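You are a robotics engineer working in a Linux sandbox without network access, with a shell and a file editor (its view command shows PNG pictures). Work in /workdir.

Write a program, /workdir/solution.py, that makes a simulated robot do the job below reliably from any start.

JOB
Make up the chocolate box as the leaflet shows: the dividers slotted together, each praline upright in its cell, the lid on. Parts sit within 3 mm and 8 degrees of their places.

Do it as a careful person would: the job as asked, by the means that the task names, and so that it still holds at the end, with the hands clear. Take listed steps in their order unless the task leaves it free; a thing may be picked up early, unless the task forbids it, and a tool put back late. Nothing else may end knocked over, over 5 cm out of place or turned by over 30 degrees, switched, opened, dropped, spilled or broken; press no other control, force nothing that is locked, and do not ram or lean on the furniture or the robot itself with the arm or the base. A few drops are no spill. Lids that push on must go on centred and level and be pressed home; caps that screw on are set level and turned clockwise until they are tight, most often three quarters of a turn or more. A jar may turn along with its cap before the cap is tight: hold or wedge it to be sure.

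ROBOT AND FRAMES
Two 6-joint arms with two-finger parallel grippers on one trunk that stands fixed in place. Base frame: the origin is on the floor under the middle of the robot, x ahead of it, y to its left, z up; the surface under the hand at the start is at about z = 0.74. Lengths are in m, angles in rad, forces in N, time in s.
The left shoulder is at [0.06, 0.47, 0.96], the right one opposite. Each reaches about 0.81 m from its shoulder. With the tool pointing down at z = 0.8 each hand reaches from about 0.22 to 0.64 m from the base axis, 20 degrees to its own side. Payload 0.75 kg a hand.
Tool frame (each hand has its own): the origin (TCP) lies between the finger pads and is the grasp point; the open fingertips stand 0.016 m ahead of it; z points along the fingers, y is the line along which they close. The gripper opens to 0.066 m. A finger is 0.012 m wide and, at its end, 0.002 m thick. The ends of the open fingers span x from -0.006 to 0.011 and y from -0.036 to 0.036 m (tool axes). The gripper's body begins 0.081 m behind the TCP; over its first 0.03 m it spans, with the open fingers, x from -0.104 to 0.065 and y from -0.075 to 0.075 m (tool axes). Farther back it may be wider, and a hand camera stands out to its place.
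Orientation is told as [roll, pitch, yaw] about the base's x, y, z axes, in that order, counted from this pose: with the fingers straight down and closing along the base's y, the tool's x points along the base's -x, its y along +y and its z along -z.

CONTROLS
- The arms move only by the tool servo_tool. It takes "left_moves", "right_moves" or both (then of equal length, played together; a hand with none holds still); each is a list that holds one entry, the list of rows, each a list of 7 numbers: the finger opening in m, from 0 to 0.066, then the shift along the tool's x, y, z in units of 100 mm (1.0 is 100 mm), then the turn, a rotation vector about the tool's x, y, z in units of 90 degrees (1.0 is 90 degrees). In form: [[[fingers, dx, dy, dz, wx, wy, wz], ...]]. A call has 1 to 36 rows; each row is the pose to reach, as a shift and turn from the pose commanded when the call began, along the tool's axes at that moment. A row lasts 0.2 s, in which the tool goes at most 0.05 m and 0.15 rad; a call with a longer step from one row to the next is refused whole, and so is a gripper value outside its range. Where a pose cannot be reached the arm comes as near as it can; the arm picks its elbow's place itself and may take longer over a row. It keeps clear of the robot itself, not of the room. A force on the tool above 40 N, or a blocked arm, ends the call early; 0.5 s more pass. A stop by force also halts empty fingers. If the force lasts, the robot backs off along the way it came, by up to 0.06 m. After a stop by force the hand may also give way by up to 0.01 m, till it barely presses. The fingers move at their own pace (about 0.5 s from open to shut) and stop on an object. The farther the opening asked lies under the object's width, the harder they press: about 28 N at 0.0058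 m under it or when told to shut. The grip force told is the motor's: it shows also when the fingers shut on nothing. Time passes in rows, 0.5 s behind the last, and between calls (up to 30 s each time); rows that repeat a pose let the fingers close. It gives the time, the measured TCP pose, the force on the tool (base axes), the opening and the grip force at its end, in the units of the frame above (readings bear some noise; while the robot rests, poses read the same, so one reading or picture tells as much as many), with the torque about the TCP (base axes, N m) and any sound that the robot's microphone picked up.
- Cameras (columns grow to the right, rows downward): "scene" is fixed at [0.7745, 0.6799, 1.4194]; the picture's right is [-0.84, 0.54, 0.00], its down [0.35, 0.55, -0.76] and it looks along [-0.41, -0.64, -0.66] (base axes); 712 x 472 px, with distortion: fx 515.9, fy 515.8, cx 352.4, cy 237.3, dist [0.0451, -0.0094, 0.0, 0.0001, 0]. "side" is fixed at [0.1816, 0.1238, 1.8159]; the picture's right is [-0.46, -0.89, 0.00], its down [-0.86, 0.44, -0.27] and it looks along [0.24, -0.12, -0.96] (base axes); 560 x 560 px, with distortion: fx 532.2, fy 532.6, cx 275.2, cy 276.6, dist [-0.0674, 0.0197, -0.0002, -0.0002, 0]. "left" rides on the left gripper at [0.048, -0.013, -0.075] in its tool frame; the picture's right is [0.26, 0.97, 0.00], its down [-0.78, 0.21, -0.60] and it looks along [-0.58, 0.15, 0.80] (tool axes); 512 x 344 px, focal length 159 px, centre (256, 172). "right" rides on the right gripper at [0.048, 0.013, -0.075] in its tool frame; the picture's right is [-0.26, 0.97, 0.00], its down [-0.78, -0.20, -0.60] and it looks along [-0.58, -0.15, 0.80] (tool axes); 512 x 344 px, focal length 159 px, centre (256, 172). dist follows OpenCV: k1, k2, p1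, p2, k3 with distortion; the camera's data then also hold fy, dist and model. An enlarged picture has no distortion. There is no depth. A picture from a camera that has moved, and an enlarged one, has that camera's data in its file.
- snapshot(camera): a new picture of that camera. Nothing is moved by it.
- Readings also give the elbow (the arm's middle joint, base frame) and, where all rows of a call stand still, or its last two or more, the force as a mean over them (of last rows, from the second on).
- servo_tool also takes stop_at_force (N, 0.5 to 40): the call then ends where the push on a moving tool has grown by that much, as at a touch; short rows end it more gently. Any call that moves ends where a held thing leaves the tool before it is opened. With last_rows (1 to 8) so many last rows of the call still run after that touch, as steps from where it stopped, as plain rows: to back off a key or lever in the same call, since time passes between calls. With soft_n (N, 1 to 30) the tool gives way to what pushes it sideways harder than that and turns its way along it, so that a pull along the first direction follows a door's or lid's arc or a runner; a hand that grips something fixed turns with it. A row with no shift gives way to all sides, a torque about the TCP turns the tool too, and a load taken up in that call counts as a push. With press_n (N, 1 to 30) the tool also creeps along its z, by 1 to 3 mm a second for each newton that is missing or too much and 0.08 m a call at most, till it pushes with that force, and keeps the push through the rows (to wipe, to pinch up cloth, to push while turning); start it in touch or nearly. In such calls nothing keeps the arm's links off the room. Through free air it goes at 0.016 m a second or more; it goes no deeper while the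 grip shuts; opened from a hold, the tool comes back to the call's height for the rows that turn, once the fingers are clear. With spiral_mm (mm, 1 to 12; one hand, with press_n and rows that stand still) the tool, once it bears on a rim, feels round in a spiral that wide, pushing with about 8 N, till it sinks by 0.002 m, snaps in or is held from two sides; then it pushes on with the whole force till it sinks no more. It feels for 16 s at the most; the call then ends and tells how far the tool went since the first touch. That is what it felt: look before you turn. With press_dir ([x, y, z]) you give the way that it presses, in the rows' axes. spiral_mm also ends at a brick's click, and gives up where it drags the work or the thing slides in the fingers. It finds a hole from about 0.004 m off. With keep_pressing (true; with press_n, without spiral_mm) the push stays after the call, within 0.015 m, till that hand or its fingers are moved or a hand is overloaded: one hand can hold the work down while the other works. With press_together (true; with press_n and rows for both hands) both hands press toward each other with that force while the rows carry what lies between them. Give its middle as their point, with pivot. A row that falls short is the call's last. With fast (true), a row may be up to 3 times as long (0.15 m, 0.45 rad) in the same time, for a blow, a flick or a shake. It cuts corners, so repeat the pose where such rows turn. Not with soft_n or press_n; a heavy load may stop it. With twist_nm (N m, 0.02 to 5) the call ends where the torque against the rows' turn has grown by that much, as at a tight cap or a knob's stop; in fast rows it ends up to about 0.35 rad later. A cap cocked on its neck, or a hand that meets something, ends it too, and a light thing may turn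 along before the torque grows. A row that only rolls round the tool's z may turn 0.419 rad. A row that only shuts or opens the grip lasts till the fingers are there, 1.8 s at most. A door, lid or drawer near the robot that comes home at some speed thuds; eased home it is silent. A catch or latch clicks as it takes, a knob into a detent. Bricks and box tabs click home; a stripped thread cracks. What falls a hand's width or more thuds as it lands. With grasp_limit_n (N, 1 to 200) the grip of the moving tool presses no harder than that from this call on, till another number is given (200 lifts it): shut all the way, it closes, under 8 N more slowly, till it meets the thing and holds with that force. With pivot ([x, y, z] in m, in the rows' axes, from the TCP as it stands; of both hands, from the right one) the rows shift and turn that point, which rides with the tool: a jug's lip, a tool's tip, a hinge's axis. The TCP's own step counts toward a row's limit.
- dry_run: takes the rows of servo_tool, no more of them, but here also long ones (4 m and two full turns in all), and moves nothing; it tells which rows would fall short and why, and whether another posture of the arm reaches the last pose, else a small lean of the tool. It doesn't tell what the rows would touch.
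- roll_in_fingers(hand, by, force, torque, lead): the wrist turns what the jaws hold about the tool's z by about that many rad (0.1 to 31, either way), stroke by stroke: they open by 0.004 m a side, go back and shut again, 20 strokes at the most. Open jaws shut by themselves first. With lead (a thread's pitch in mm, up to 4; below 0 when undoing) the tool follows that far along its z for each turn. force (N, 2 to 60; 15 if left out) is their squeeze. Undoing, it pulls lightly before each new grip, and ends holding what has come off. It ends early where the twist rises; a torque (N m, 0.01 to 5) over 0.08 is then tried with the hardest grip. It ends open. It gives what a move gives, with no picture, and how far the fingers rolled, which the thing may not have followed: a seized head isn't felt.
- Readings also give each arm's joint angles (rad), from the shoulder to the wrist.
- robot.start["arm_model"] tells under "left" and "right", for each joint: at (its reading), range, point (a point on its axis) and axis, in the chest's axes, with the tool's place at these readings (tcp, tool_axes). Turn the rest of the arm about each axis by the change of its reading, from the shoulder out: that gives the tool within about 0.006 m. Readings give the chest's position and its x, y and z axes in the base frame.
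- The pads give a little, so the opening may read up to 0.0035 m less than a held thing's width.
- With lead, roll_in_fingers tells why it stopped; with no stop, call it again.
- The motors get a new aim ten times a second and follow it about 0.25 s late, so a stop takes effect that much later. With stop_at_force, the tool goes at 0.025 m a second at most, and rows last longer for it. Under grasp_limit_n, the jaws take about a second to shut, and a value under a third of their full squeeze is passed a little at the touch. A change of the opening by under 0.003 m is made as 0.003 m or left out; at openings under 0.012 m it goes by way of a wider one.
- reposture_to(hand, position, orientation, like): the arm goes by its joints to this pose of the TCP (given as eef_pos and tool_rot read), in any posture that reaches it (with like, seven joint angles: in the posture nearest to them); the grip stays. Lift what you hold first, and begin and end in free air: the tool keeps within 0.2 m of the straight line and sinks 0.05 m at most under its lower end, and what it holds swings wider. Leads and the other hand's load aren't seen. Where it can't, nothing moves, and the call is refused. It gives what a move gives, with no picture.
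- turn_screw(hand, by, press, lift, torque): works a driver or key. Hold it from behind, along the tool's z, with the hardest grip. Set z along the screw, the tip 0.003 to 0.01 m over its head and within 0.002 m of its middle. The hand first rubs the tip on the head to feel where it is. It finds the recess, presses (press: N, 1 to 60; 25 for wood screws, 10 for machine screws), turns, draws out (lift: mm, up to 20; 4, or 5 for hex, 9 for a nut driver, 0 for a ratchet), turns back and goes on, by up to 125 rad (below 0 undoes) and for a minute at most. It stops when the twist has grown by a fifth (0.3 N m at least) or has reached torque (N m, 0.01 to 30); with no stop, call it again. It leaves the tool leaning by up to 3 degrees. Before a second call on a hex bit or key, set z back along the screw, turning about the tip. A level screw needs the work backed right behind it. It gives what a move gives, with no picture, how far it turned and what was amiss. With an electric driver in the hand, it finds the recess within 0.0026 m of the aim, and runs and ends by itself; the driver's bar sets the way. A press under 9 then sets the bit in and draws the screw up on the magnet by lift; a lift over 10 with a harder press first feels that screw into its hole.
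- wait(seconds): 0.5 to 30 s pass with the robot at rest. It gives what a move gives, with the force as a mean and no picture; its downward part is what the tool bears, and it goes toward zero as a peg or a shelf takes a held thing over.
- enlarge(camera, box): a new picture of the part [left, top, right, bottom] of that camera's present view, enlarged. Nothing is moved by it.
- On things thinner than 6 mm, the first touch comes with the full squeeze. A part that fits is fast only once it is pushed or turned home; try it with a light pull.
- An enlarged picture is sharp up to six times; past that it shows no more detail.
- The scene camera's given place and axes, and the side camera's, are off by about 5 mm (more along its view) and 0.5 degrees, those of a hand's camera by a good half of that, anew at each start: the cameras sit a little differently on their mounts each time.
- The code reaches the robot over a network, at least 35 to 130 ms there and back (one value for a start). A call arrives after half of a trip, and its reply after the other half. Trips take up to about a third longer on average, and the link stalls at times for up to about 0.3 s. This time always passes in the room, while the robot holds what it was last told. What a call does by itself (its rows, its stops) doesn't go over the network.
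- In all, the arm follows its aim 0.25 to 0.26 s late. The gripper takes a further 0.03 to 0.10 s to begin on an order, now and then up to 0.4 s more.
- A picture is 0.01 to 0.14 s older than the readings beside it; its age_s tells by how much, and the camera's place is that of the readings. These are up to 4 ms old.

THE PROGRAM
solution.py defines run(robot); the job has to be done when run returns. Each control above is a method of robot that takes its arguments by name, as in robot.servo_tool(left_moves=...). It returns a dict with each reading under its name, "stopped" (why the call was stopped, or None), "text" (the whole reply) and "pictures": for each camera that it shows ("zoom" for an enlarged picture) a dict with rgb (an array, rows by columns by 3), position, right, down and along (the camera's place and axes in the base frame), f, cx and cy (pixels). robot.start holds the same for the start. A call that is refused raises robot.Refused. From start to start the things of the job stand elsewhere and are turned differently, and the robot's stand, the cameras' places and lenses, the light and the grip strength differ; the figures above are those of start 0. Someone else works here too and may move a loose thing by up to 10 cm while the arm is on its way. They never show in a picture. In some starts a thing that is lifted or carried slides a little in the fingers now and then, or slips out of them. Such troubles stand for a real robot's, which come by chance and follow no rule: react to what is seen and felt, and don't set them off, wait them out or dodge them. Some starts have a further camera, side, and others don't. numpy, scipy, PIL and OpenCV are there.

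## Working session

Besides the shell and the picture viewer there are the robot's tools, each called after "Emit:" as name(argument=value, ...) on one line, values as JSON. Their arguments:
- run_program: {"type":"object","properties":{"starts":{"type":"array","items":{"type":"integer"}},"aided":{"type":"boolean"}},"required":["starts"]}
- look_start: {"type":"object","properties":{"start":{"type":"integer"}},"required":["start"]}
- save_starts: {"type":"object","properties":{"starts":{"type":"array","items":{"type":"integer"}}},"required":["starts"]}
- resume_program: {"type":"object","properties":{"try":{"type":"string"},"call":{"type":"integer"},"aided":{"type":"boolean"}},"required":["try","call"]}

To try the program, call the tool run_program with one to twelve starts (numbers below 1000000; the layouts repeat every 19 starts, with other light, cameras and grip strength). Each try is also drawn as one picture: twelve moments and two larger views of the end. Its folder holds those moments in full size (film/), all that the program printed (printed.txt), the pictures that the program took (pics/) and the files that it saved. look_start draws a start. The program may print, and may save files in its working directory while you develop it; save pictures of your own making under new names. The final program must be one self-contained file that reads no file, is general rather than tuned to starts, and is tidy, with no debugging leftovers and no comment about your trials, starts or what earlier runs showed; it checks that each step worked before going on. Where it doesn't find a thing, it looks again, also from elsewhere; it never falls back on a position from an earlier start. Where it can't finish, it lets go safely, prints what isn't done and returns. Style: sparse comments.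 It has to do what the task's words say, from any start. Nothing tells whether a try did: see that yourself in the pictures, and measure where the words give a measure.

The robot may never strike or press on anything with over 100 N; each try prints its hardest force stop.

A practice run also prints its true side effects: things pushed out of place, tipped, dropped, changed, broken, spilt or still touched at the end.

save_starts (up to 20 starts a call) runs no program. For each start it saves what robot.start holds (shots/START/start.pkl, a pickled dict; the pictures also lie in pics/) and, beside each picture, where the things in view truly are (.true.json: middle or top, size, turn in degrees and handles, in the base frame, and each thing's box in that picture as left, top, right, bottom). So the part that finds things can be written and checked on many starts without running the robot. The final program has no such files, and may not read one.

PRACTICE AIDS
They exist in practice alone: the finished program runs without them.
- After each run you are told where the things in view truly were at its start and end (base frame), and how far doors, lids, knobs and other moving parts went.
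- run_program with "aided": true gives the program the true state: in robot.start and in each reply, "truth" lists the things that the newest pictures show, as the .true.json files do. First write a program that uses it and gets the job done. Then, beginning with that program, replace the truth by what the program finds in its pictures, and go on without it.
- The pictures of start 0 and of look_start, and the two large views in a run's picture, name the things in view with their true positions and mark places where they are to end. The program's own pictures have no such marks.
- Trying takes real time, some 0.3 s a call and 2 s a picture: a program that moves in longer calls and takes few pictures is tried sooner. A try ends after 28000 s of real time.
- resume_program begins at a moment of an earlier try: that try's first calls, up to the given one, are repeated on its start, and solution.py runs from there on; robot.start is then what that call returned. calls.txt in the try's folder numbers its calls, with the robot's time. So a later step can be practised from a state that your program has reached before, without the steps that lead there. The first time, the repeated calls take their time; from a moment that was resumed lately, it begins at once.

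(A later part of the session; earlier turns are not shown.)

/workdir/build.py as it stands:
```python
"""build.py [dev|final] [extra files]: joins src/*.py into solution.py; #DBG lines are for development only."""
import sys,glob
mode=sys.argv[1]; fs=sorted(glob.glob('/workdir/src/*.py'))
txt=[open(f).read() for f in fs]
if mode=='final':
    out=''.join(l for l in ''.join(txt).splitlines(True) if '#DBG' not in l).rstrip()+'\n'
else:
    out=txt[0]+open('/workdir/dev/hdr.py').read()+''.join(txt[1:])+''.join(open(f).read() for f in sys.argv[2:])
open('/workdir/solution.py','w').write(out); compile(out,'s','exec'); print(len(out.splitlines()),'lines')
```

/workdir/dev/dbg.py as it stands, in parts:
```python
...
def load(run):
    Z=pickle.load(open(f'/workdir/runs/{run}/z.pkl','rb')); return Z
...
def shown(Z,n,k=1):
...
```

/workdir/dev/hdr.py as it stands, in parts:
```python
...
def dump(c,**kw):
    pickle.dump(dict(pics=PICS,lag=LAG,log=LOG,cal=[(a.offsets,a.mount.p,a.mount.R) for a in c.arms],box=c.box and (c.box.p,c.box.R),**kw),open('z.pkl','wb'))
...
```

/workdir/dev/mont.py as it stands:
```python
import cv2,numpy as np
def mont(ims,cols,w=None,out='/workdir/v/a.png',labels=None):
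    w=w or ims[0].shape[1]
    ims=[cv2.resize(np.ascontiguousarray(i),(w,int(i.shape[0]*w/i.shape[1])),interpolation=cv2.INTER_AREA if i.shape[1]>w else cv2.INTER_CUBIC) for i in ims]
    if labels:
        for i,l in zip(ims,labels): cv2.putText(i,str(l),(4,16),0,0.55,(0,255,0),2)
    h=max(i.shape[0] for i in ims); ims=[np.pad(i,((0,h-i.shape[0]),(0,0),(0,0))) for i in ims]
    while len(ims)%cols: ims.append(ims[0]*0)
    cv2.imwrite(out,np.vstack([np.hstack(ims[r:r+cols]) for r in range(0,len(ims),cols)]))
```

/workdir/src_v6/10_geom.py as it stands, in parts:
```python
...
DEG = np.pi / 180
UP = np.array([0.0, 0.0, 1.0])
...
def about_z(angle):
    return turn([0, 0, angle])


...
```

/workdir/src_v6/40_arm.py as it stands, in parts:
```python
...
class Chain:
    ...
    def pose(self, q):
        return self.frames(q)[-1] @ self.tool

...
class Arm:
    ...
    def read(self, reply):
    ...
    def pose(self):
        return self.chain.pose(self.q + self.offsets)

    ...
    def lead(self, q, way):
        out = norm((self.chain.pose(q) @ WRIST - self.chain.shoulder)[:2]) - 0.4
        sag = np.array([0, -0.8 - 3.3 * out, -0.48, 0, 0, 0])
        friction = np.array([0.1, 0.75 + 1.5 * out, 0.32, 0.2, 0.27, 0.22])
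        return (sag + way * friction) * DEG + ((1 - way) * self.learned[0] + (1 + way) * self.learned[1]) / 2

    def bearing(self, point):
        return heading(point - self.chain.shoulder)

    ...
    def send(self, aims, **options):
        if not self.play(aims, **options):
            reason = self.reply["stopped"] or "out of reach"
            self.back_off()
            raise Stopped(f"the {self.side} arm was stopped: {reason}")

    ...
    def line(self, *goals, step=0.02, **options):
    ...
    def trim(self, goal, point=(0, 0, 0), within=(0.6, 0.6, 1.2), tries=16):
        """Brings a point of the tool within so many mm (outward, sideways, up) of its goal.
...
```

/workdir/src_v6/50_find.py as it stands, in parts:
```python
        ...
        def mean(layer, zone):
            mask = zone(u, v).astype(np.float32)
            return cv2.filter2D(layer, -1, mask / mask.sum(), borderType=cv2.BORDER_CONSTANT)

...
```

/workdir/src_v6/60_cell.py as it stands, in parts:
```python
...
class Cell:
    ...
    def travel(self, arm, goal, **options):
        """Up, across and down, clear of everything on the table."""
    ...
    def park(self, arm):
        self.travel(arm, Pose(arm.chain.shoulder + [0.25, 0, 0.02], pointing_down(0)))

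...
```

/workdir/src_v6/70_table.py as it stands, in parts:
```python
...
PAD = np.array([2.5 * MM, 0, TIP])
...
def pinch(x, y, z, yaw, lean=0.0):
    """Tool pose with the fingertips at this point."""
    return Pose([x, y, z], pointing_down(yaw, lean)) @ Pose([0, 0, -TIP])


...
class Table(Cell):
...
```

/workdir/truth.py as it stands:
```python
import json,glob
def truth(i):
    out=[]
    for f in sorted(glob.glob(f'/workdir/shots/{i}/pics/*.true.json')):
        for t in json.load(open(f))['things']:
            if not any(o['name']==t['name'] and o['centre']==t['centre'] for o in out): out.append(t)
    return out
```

```bash
cd /workdir/dev; python3 - <<'E'
from dbg import *
D=[]
for d in sorted(glob.glob('/workdir/runs/028_*')):
    Z=load(d.split('/')[-1]); D+=[(r['open']['q']-r['low']['q'])/DEG for r in Z['rec']]
D=np.array(D); print(D.std(0),(np.abs(D)>.03).mean(0)); print(D[np.argsort(-np.abs(D[:,0]))[:10]])
E
cat > x11.py <<'E'
def run(robot):
    table=Table(robot); arm=table.right; rng=np.random.default_rng(1); table.park(table.left); OUT=[]
    modes=['same','centre','centre2','fast','stop','other','nofinger','limit']
    for k in range(96):
        mode=modes[k%8]
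        goal=pinch(.33+rng.uniform(-.03,.05),rng.uniform(-.03,.08),.86,1.0+rng.uniform(-.4,.4),.3)
        arm.opening=.024
        if k==0: table.travel(arm,goal)
        arm.line(goal+UP*.012); arm.line(goal,step=.004); arm.trim(goal,PAD,(.6,.6,1),12)
        if mode.startswith('centre'):
            arm.way=np.zeros(6); aim=arm.q+arm.lead(arm.q,arm.way)
            if mode=='centre2': arm.send([aim])
            else: arm.aim2=aim
        q,p=arm.q.copy(),arm.pose@PAD; t=arm.reply['t']; way=arm.way.copy()
        arm.opening=.0275 if mode!='nofinger' else .024
        if mode=='centre': arm.send([aim])
        elif mode=='fast': arm.send([arm.aim],fast=True)
        elif mode=='stop': arm.send([arm.aim],stop_at_force=30)
        elif mode=='limit': arm.send([arm.aim],grasp_limit_n=4)
        elif mode=='other': table.left.send([table.left.aim]); arm.read(table.left.reply)
        else: arm.send([arm.aim])
        OUT.append((mode,(arm.q-q)/DEG,(arm.pose@PAD-p)@about_z(arm.bearing(p))*1e3,way,arm.reply['t']-t))
    pickle.dump(OUT,open('o.pkl','wb'))
E
cd ..; python3 build.py dev dev/x11.py
```

```text
[0.04 0.09 0.12 0.16 0.22 0.15] [0.23 0.56 0.78 0.64 0.89 0.72]
[[-0.19 -0.    0.    0.07 -0.15 -0.05]
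 [-0.15 -0.06 -0.17 -0.    0.24 -0.2 ]
 [-0.11  0.01 -0.12  0.11  0.37 -0.02]
 [-0.09 -0.01  0.    0.09 -0.14  0.15]
 [ 0.08 -0.03 -0.01  0.23 -0.25 -0.37]
 [-0.07  0.01 -0.12  0.29  0.47 -0.25]
 [ 0.07 -0.08  0.26  0.15 -0.49 -0.11]
 [ 0.06  0.08  0.15  0.02 -0.31  0.21]
 [ 0.06 -0.02  0.08 -0.23 -0.04  0.32]
 [ 0.04  0.12 -0.04  0.21 -0.07 -0.18]]
2174 lines
```

Emit:
run_program(starts=[87,92,94], aided=true)

```text
start 87: the program ran to its end; ended at 652 s after 636 calls; force stops 0; side effects: none; picture: runs/029_start87/film.png
truly, at the start (base frame, m): chocolate box middle [0.428, 0.139, 0.755], turned -126.0 degrees; long divider middle [0.517, 0.431, 0.756], turned -79.0 degrees; short divider middle [0.433, 0.496, 0.756], turned -79.0 degrees; short divider middle [0.455, 0.378, 0.756], turned -79.0 degrees; short divider middle [0.393, 0.356, 0.756], turned -79.0 degrees; red praline middle [0.558, 0.011, 0.754], turned -88.0 degrees; gold praline middle [0.312, -0.265, 0.756], turned -143.0 degrees; blue praline middle [0.399, -0.248, 0.757], turned 4.0 degrees; white praline middle [0.31, -0.035, 0.756], turned 141.0 degrees; blue praline middle [0.363, -0.205, 0.757], turned -176.0 degrees; white praline middle [0.473, -0.224, 0.756], turned -6.0 degrees; gold praline middle [0.472, -0.013, 0.756], turned 63.0 degrees; red praline middle [0.274, -0.144, 0.756], turned 13.0 degrees; chocolate box lid middle [0.303, 0.51, 0.765], turned 91.0 degrees; chocolate box parts board middle [0.407, -0.141, 0.743], turned -88.0 degrees
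truly, at the end (base frame, m): chocolate box middle [0.428, 0.139, 0.755], turned -126.0 degrees; long divider middle [0.517, 0.431, 0.756], turned -79.0 degrees; short divider middle [0.433, 0.496, 0.756], turned -79.0 degrees; short divider middle [0.455, 0.378, 0.756], turned -79.0 degrees; short divider middle [0.393, 0.356, 0.756], turned -79.0 degrees; red praline middle [0.558, 0.011, 0.754], turned -88.0 degrees; gold praline middle [0.312, -0.265, 0.756], turned -143.0 degrees; blue praline middle [0.399, -0.248, 0.757], turned 4.0 degrees; white praline middle [0.31, -0.035, 0.756], turned 141.0 degrees; blue praline middle [0.363, -0.205, 0.757], turned -176.0 degrees; white praline middle [0.473, -0.224, 0.756], turned -6.0 degrees; gold praline middle [0.472, -0.013, 0.756], turned 63.0 degrees; red praline middle [0.274, -0.144, 0.756], turned 13.0 degrees; chocolate box lid middle [0.303, 0.51, 0.765], turned 91.0 degrees; chocolate box parts board middle [0.407, -0.141, 0.743], turned -88.0 degrees; chocolate box parts board middle [0.4, 0.429, 0.746], turned -79.0 degrees

start 92: the program ran to its end; ended at 627 s after 605 calls; force stops 0; side effects: none; picture: runs/029_start92/film.png
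truly, at the start (base frame, m): chocolate box middle [0.522, 0.086, 0.755], turned 147.0 degrees; long divider middle [0.55, 0.314, 0.756], turned -99.0 degrees; short divider middle [0.494, 0.404, 0.756], turned -99.0 degrees; short divider middle [0.475, 0.285, 0.756], turned -99.0 degrees; short divider middle [0.409, 0.285, 0.756], turned -99.0 degrees; red praline middle [0.496, -0.109, 0.756], turned -31.0 degrees; gold praline middle [0.403, -0.293, 0.756], turned 30.0 degrees; blue praline middle [0.426, -0.34, 0.757], turned -130.0 degrees; white praline middle [0.308, -0.102, 0.756], turned -29.0 degrees; blue praline middle [0.448, -0.207, 0.757], turned 30.0 degrees; white praline middle [0.52, -0.225, 0.756], turned -176.0 degrees; gold praline middle [0.528, -0.271, 0.756], turned 79.0 degrees; red praline middle [0.574, -0.297, 0.756], turned 78.0 degrees; chocolate box lid middle [0.382, 0.475, 0.765], turned -135.0 degrees; chocolate box parts board middle [0.455, -0.225, 0.743], turned -87.0 degrees
truly, at the end (base frame, m): chocolate box middle [0.522, 0.086, 0.755], turned 147.0 degrees; long divider middle [0.55, 0.314, 0.756], turned -99.0 degrees; short divider middle [0.494, 0.404, 0.756], turned -99.0 degrees; short divider middle [0.475, 0.285, 0.756], turned -99.0 degrees; short divider middle [0.409, 0.285, 0.756], turned -99.0 degrees; red praline middle [0.496, -0.109, 0.756], turned -31.0 degrees; gold praline middle [0.403, -0.293, 0.756], turned 30.0 degrees; blue praline middle [0.426, -0.34, 0.757], turned -130.0 degrees; white praline middle [0.308, -0.102, 0.756], turned -29.0 degrees; blue praline middle [0.448, -0.207, 0.757], turned 30.0 degrees; white praline middle [0.52, -0.225, 0.756], turned -176.0 degrees; gold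 praline middle [0.528, -0.271, 0.756], turned 79.0 degrees; red praline middle [0.574, -0.297, 0.756], turned 78.0 degrees; chocolate box lid middle [0.382, 0.475, 0.765], turned -135.0 degrees; chocolate box parts board middle [0.44, 0.351, 0.746], turned -99.0 degrees; chocolate box parts board middle [0.455, -0.225, 0.743], turned -87.0 degrees

start 94: the program ran to its end; ended at 646 s after 603 calls; force stops 0; side effects: none; picture: runs/029_start94/film.png
truly, at the start (base frame, m): chocolate box middle [0.489, 0.162, 0.755], turned 78.0 degrees; long divider middle [0.556, 0.43, 0.756], turned -89.0 degrees; short divider middle [0.485, 0.509, 0.756], turned -89.0 degrees; short divider middle [0.487, 0.389, 0.756], turned -89.0 degrees; short divider middle [0.422, 0.378, 0.756], turned -89.0 degrees; red praline middle [0.383, -0.045, 0.756], turned 37.0 degrees; gold praline middle [0.434, -0.232, 0.756], turned 74.0 degrees; blue praline middle [0.53, -0.025, 0.757], turned 117.0 degrees; white praline middle [0.469, -0.029, 0.756], turned -58.0 degrees; blue praline middle [0.322, 0.029, 0.75], turned -91.0 degrees; white praline middle [0.333, -0.275, 0.756], turned 135.0 degrees; gold praline middle [0.557, -0.154, 0.756], turned -17.0 degrees; red praline middle [0.443, 0.01, 0.75], turned 117.0 degrees; chocolate box lid middle [0.34, 0.374, 0.765], turned -101.0 degrees; chocolate box parts board middle [0.423, -0.144, 0.743], turned -91.0 degrees; chocolate box parts board middle [0.441, 0.448, 0.746], turned -89.0 degrees
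truly, at the end (base frame, m): chocolate box middle [0.489, 0.162, 0.755], turned 78.0 degrees; long divider middle [0.556, 0.43, 0.756], turned -89.0 degrees; short divider middle [0.485, 0.509, 0.756], turned -89.0 degrees; short divider middle [0.487, 0.389, 0.756], turned -89.0 degrees; short divider middle [0.422, 0.378, 0.756], turned -89.0 degrees; red praline middle [0.383, -0.045, 0.756], turned 37.0 degrees; gold praline middle [0.434, -0.232, 0.756], turned 74.0 degrees; blue praline middle [0.53, -0.025, 0.757], turned 117.0 degrees; white praline middle [0.469, -0.029, 0.756], turned -58.0 degrees; blue praline middle [0.322, 0.029, 0.75], turned -91.0 degrees; white praline middle [0.333, -0.275, 0.756], turned 135.0 degrees; gold praline middle [0.557, -0.154, 0.756], turned -17.0 degrees; red praline middle [0.443, 0.01, 0.75], turned 117.0 degrees; chocolate box lid middle [0.34, 0.374, 0.765], turned -101.0 degrees; chocolate box parts board middle [0.423, -0.144, 0.743], turned -91.0 degrees; chocolate box parts board middle [0.441, 0.448, 0.746], turned -89.0 degrees
```

```bash
cd /workdir/dev; cat > b8.py <<'E'
import pickle,glob,sys,numpy as np
np.set_printoptions(precision=2,suppress=True,linewidth=200)
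O=sum([pickle.load(open(f,'rb')) for f in sorted(glob.glob(f'/workdir/runs/{sys.argv[1]}_*/o.pkl'))],[])
for m in dict.fromkeys(o[0] for o in O):
    S=[o for o in O if o[0]==m]; Q=np.array([o[1] for o in S]); P=np.array([o[2] for o in S]); W=np.array([o[3] for o in S])
    print('%-9s'%m,len(S),'q rms',np.sqrt((Q**2).mean(0)),'along way',(Q*W).sum(0)/np.abs(W).sum(0).clip(1),'p rms',np.sqrt((P**2).mean(0)),'max',np.abs(P).max(0),'t %.1f'%np.mean([o[4] for o in S]))
E
python3 b8.py 029
```

```text
same      36 q rms [0.05 0.09 0.12 0.14 0.17 0.18] along way [0.03 0.08 0.14 0.13 0.05 0.2 ] p rms [0.62 0.52 1.04] max [1.68 1.86 3.32] t 1.2
centre    36 q rms [0.05 0.06 0.1  0.12 0.21 0.12] along way [0. 0. 0. 0. 0. 0.] p rms [0.59 0.4  0.4 ] max [1.91 1.17 1.2 ] t 1.2
centre2   36 q rms [0.03 0.04 0.08 0.15 0.17 0.12] along way [0. 0. 0. 0. 0. 0.] p rms [0.51 0.45 0.42] max [1.6  1.6  1.11] t 1.3
fast      36 q rms [0.04 0.11 0.17 0.16 0.26 0.14] along way [0.01 0.08 0.18 0.04 0.11 0.05] p rms [0.79 0.34 1.33] max [2.6  0.75 4.64] t 1.3
stop      36 q rms [0.04 0.07 0.1  0.13 0.19 0.17] along way [0.02 0.06 0.09 0.09 0.05 0.17] p rms [0.7  0.42 0.84] max [2.16 1.   2.2 ] t 1.4
other     36 q rms [0.03 0.03 0.06 0.06 0.09 0.06] along way [0.01 0.03 0.05 0.03 0.02 0.03] p rms [0.25 0.2  0.36] max [1.25 0.98 1.2 ] t 0.8
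nofinger  36 q rms [0.03 0.06 0.09 0.06 0.14 0.08] along way [ 0.01  0.03  0.04  0.01 -0.    0.01] p rms [0.37 0.2  0.53] max [1.33 0.59 2.13] t 0.8
limit     36 q rms [0.03 0.11 0.15 0.16 0.25 0.12] along way [ 0.01  0.06  0.1  -0.06  0.08  0.05] p rms [0.41 0.47 0.94] max [1.4  1.12 2.92] t 1.3
```

```bash
cd /workdir/dev; grep -h "in hand" ../runs/028_start87/log.txt ../runs/028_start94/log.txt | cut -c1-100; n=$(grep "in hand" ../runs/028_start87/log.txt | sed -n 4p | awk '{print $3}'); m=$(grep "in hand" ../runs/028_start94/log.txt | sed -n 4p | awk '{print $3}'); python3 - <<E
from dbg import *
mont([shown(load('028_start87'),$n),shown(load('028_start94'),$m)],2,w=700)
E
```

```text
  in hand 123 24.3 [ 2.69  0.   16.24] [ 2.03  0.44 14.45] 3 0.68
  in hand 148 24.7 [ 2.26 -0.   17.02] [ 3.45  0.63 15.49] 1 0.77
  in hand 169 23.6 [ 2.7   0.   17.04] [ 2.84  0.44 16.59] 2 0.87
  in hand 190 24.7 [ 3.    0.   16.57] [ 3.59 -1.17 16.75] 1 0.13
  in hand 211 24.3 [ 1.54  0.   16.96] [ 1.25  0.28 17.25] 1 0.79
  in hand 232 24.3 [ 1.93 -0.   16.72] [ 0.87  0.59 13.42] 0 0.87
  in hand 253 23.9 [ 3.21  0.   17.12] [ 4.7   0.53 18.13] 2 0.93
  in hand 277 24.3 [ 2.37  0.   16.54] [ 2.57  0.51 15.3 ] 4 0.78
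  in hand 123 24.5 [ 2.42 -0.   17.17] [ 2.87 -0.09 17.15] 2 0.8
  in hand 144 24.8 [ 1.8  -0.   16.54] [ 2.12  1.   15.62] 1 0.72
  in hand 165 24.1 [ 2.22  0.   17.36] [ 3.75  0.01 16.71] 1 0.88
  in hand 186 24.5 [ 2.56  0.   16.35] [ 2.34 -0.37 15.88] 1 0.85
  in hand 213 24.5 [ 2.88 -0.   16.94] [ 1.74 -0.3  16.38] 1 0.86
  in hand 234 24.5 [ 2.48  0.   16.69] [ 2.61  0.22 15.32] 1 0.84
  in hand 255 24.1 [ 2.51  0.   16.61] [ 3.62  0.13 15.96] 1 0.9
  in hand 280 24.8 [ 2.7  -0.   15.35] [ 0.79  0.08 14.03] 3 0.82
```

View /workdir/v/a.png

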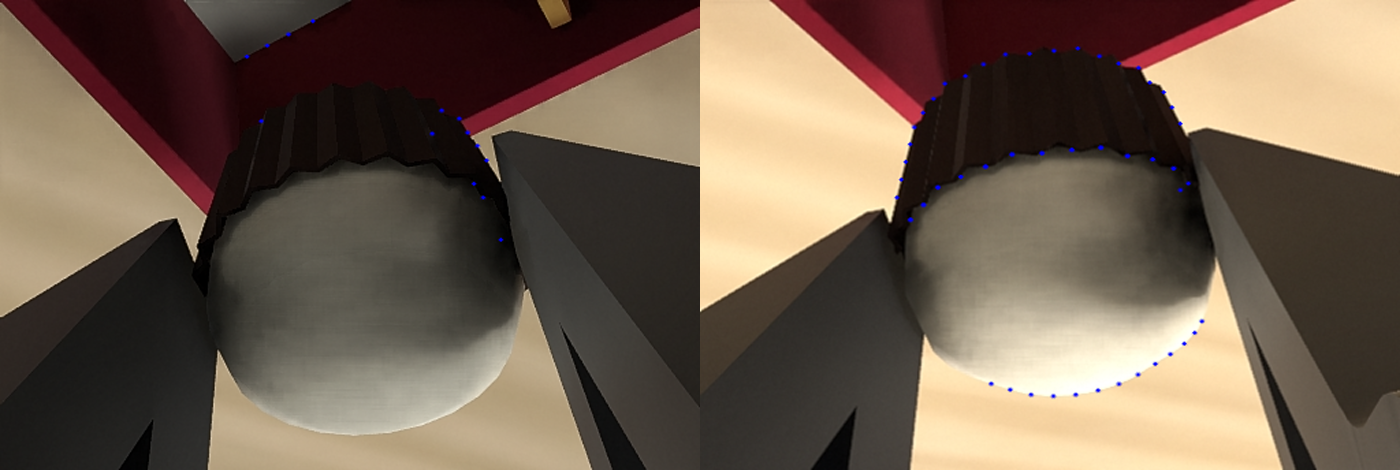

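```bash
cd /workdir; wc -l src/*.py; cat src/10_geom.py src/20_vision.py
```

```text
    94 src/10_geom.py
   205 src/20_vision.py
    90 src/30_shapes.py
   244 src/40_arm.py
   146 src/50_find.py
    84 src/55_pralines_seen.py
   186 src/60_cell.py
   275 src/70_table.py
   271 src/75_dividers.py
   313 src/80_pralines.py
   156 src/85_lid.py
    57 src/90_run.py
  2121 total
"""Makes up the chocolate box: dividers, pralines, lid."""
import re
from contextlib import suppress
from copy import copy
from functools import cache, partial
from itertools import combinations

import cv2
import numpy as np
from scipy.optimize import least_squares
from scipy.spatial import ConvexHull
from scipy.spatial.transform import Rotation

MM = 1e-3
DEG = np.pi / 180
UP = np.array([0.0, 0.0, 1.0])


class Trouble(Exception):
    """A step did not work out."""


class Stopped(Trouble):
    """A move ended early; the hand has backed off."""


# ---------------------------------------------------------------- geometry

def turn(vector):
    return cv2.Rodrigues(np.array(vector, float))[0]


def turn_of(R):
    return Rotation.from_matrix(R).as_rotvec()


def about_z(angle):
    return turn([0, 0, angle])


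def wrap(angle, period=2 * np.pi):
    return (angle + period / 2) % period - period / 2


def norm(v):
    return float(np.linalg.norm(v))


def heading(v):
    return float(np.arctan2(v[1], v[0]))


def pointing_down(yaw, lean=0.0):
    """Tool axes that face along yaw, with the fingers leaning forward by lean."""
    return about_z(yaw) @ turn([0, -lean, 0]) @ np.diag([-1.0, 1.0, -1.0])


class Pose:
    def __init__(self, p=(0, 0, 0), R=np.eye(3)):
        self.p, self.R = np.array(p, float), np.array(R, float)

    def __matmul__(self, other):
        if isinstance(other, Pose):
            return Pose(self.p + self.R @ other.p, self.R @ other.R)
        return np.asarray(other, float) @ self.R.T + self.p

    def __add__(self, shift):
        return Pose(self.p + shift, self.R)

    @property
    def inv(self):
        return Pose(-self.R.T @ self.p, self.R.T)

    @property
    def yaw(self):
        return heading(self.R[:, 0])

    @property
    def tilt(self):
        return float(np.arccos(np.clip(self.R[2, 2], -1, 1)))

    @property
    def vector(self):
        return np.r_[self.p, turn_of(self.R)]


def moved(vector):
    return Pose(vector[:3], turn(vector[3:]))


def flat(x, y, z, yaw):
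    return Pose([x, y, z], about_z(yaw))


# ---------------------------------------------------------------- pictures and model fitting

RED, GOLD, BLUE, WHITE, DARK, SHINE, MAT, CUP, OTHER = range(1, 10)


def ramp(x, low, high):
    return np.clip((x - low) / (high - low), 0, 1)


def likeness(rgb, stuff):
    """Grows the more a colour looks like this stuff; only differences count for SHINE, WHITE and DARK."""
    log = np.log(rgb + 12.0)
    red, yellow = log[..., 0] - log[..., 1], log[..., 1] - log[..., 2]
    if stuff == RED:
        return ramp(red, 0.35, 0.8)
    if stuff == GOLD:
        return ramp(yellow, 0.3, 0.6) * ramp(red, 0.85, 0.6)
    if stuff == SHINE:
        return likeness(rgb, GOLD) + 1.5 * log[..., 1]
    if stuff == BLUE:
        return ramp(yellow, -0.15, -0.45)
    if stuff == MAT:
        return ramp(red + 0.5 * yellow, 0.14, 0.02) * ramp(rgb.max(-1), 45, 70)
    if stuff == CUP:
        brown = np.maximum(ramp(red - 0.8 * yellow, 0.02, 0.14), ramp(rgb.max(-1), 32, 20))
        return brown * ramp(red, 0.85, 0.6) * ramp(yellow, -0.2, -0.08) * ramp(rgb.max(-1), 125, 95)
    if stuff == WHITE:
        return 1.5 * log.min(-1)
    return -1.2 * log.max(-1)


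class View:
    def __init__(self, picture):
        self.rgb = picture["rgb"].astype(np.float32)
        axes = np.array([picture["right"], picture["down"], picture["along"]]).T
        self.pose = Pose(picture["position"], Rotation.from_matrix(axes).as_matrix())
        self.f = picture["f"]
        self.centre = np.array([picture["cx"], picture["cy"]]) - 0.5
        self.dist = picture.get("dist", (0, 0))
        self.size = np.array(self.rgb.shape[1::-1])
        self.hidden = np.zeros(self.rgb.shape[:2], np.uint8)

    def depth(self, points):
        return (np.asarray(points) - self.pose.p) @ self.pose.R[:, 2]

    def project(self, points):
        q = self.pose.inv @ points
        x = q[..., :2] / np.maximum(q[..., 2:], 2 * MM)
        if self.dist[0]:
            r = np.minimum((x * x).sum(-1, keepdims=True), 1.5)
            x = x * (1 + self.dist[0] * r + self.dist[1] * r * r)
        return x * self.f + self.centre

    def rays(self, pixels):
        x = (np.asarray(pixels) - self.centre) / self.f
        return np.concatenate([x, np.ones_like(x[..., :1])], -1) @ self.pose.R.T

    def colours(self, pixels):
        u = np.asarray(pixels, np.float32)
        return cv2.remap(self.rgb, u[..., 0], u[..., 1], cv2.INTER_LINEAR, borderMode=cv2.BORDER_REPLICATE)

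    def shows(self, pixels, margin=2):
        inside = (pixels >= margin).all(-1) & (pixels <= self.size - 1 - margin).all(-1)
        u = np.clip(np.round(pixels), 0, self.size - 1).astype(int)
        return inside & (self.hidden[u[..., 1], u[..., 0]] == 0)

    def paint(self, mask, points, value=1):
        outline = cv2.convexHull(np.round(np.clip(self.project(points), -2e4, 2e4) * 8).astype(np.int32))
        cv2.fillConvexPoly(mask, outline, value, cv2.LINE_8, 3)


class Part:
    """A convex solid of one stuff, from its corners in mm."""

    def __init__(self, corners, stuff):
        hull = ConvexHull(np.array(corners, float) * MM)
        self.stuff, self.corners = stuff, hull.points[hull.vertices]
        _, first, face = np.unique(hull.equations.round(6) + 0.0, axis=0, return_index=True, return_inverse=True)
        face = face.ravel()
        self.planes = hull.equations[first]
        edges = [(np.delete(hull.simplices[i], k), face[i], face[j])
                 for i, row in enumerate(hull.neighbors) for k, j in enumerate(row) if face[i] < face[j]]
        self.edges = hull.points[np.array([e[0] for e in edges])]
        self.sides = np.array([e[1:] for e in edges])

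    def outline(self, eye, step):
        """Points on the edges that bound the solid as seen from eye, and their directions."""
        front = self.planes[:, :3] @ eye + self.planes[:, 3] > 0
        edges = self.edges[front[self.sides[:, 0]] != front[self.sides[:, 1]]]
        along = edges[:, 1] - edges[:, 0]
        length = np.linalg.norm(along, axis=1)
        count = np.maximum(np.where(length > 1.5 * MM, 2, 1), np.round(length / step)).astype(int)
        which = np.repeat(np.arange(len(edges)), count)
        share = (np.arange(len(which)) - (np.cumsum(count) - count)[which] + 0.5) / count[which]
        return edges[which, 0] + along[which] * share[:, None], (along / length[:, None])[which]

    def hit(self, eye, rays):
        speed = rays @ self.planes[:, :3].T
        t = -(self.planes[:, :3] @ eye + self.planes[:, 3]) / np.where(speed == 0, 1e-12, speed)
        enter, leave = np.where(speed < 0, t, -np.inf).max(1), np.where(speed < 0, np.inf, t).min(1)
        return np.where((enter < leave) & (enter > 0), enter, np.inf)


def cast(bodies, eye, rays):
    depth, stuff = np.full(len(rays), np.inf), np.zeros(len(rays), int)
    for shape, pose in bodies:
        local_eye, local_rays = pose.inv @ eye, rays @ pose.R
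        for part in shape:
            t = part.hit(local_eye, local_rays)
            stuff[t < depth] = part.stuff
            depth = np.minimum(depth, t)
    return depth, stuff


def contour(view, shape, pose, stuff, step, others=()):
    """Visible border of a stuff: model points, pixels, outward normals, depths."""
    found = [part.outline(pose.inv @ view.pose.p, step) for part in shape if stuff != SHINE or part.stuff == SHINE]
    points, along = np.vstack([f[0] for f in found]), np.vstack([f[1] for f in found])
    pixels, depth = view.project(pose @ points), view.depth(pose @ points)
    tangent = view.project(pose @ (points + along * 1e-4)) - pixels
    length = np.linalg.norm(tangent, axis=1)
    keep = (depth > 0.02) & (length * depth > 0.1e-4 * view.f) & view.shows(pixels, 3)
    points, pixels, depth = points[keep], pixels[keep], depth[keep]
    normal = tangent[keep][:, ::-1] * [-1, 1] / length[keep, None]
    aside = normal * (3e-5 * view.f / depth)[:, None]
    bodies = [(shape, pose), *others]
    (t0, s0), (t1, s1) = (cast(bodies, view.pose.p, view.rays(pixels + k * aside)) for k in (-1, 1))
    if stuff == GOLD:
        s0, s1 = np.where(s0 == SHINE, GOLD, s0), np.where(s1 == SHINE, GOLD, s1)
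    keep = ((s0 == stuff) != (s1 == stuff)) & (np.minimum(t0, t1) > depth - 1.2 * MM)
    normal = np.where((s0 == stuff)[:, None], normal, -normal)
    return points[keep], pixels[keep], normal[keep], depth[keep]


def find_edges(view, pixels, normal, stuff, reach):
    """Where, along each normal and within reach pixels, the stuff ends."""
    m = 4
    x = np.arange(-2 * int(reach + 4), 2 * int(reach + 4) + 1) * 0.5
    line = pixels[:, None] + x[None, :, None] * normal[:, None]
    tangent = (normal[:, ::-1] * [-1, 1])[:, None]
    rgb = sum(view.colours(line + k * tangent) for k in (-1, 0, 1)) / 3
    like = likeness(rgb, stuff)

    def at(values, k):
        return values[:, m + 1 + k:len(x) - m - 1 + k]

    drop = np.minimum(np.maximum(at(like, -m), at(like, -2)) - at(like, m), 1)
    slope = np.linalg.norm(at(rgb, 1) - at(rgb, -1), axis=-1)
    score = np.where(drop > 0.3, drop * np.sqrt(slope), 0) * np.exp(-0.5 * (at(x[None], 0) / reach) ** 2)
    best = score.argmax(1) + m + 1
    window = rgb[np.arange(len(rgb))[:, None], best[:, None] + np.arange(-m - 1, m + 2)]
    rise = (window * (window[:, -2] - window[:, 1])[:, None]).sum(-1)
    rise = rise[:, 2:] - rise[:, :-2]
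    rise = np.maximum(rise - 0.35 * rise.max(1, keepdims=True), 0)
    offset = x[best] + (rise * np.arange(-m, m + 1) * 0.5).sum(1) / (rise.sum(1) + 1e-6)
    edge = pixels + offset[:, None] * normal
    return edge, (score.max(1) > 0.8) & view.shows(edge + 2 * normal) & view.shows(edge - 2 * normal)


class Fit:
    """Pose of a shape that best explains its borders in the views.

    sigma: how far (m, rad, in the shape's axes) it may lie from the guess; reach: search widths in mm."""

    def __init__(self, views, shape, guess, stuffs, sigma, reach=(4, 2, 1), step=2 * MM, others=()):
        self.pose, self.share, self.count, self.info = guess, 0.0, 0, np.zeros((6, 6))
        stiff = 1 / np.array(sigma) ** 2
        for width in reach:
            self.marks, expected = [], 0
            for view in views:
                for stuff in stuffs:
                    points, pixels, normal, depth = contour(view, shape, self.pose, stuff, step, others)
                    if len(points):
                        wide = max(2.0, width * MM * view.f / np.median(depth))
                        edge, ok = find_edges(view, pixels, normal, stuff, wide)
                        self.marks.append((view, points[ok], edge[ok], normal[ok]))
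                        expected += len(points)
            if sum(len(mark[1]) for mark in self.marks) < 8:
                return
            for k in range(7):
                slopes, miss, noise = self.misses()
                scale = np.maximum(1.5 * noise, 0.6 * width * MM * 0.7 ** k)
                weight = 0.25 / (noise * (1 + (miss / scale) ** 2)) ** 2
                self.info = slopes.T @ (slopes * weight[:, None])
                pull = slopes.T @ (weight * miss) + stiff * (self.pose.inv @ guess).vector
                self.pose = self.pose @ moved(np.linalg.solve(self.info + np.diag(stiff), pull))
        self.count = int((np.abs(miss) < 3 * noise).sum())
        self.share = self.count / expected

    @staticmethod
    def best(views, shape, guesses, *args, **options):
        return max((Fit(views, shape, guess, *args, **options) for guess in guesses), key=lambda fit: fit.count * fit.share ** 2)

    def misses(self):
        slopes, miss, noise = [], [], []
        for view, points, edge, normal in self.marks:
            q = view.pose.inv @ (self.pose @ points)
            pixel = q[:, 2] / view.f
            out = np.c_[normal, -(normal * q[:, :2]).sum(1) / q[:, 2]] @ view.pose.R.T @ self.pose.R
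            slopes.append(np.c_[out, np.cross(points, out)])
            miss.append(((edge - view.project(self.pose @ points)) * normal).sum(1) * pixel)
            noise.append(np.hypot(0.3 * pixel, 0.12 * MM))
        return np.vstack(slopes), np.concatenate(miss), np.concatenate(noise)
```

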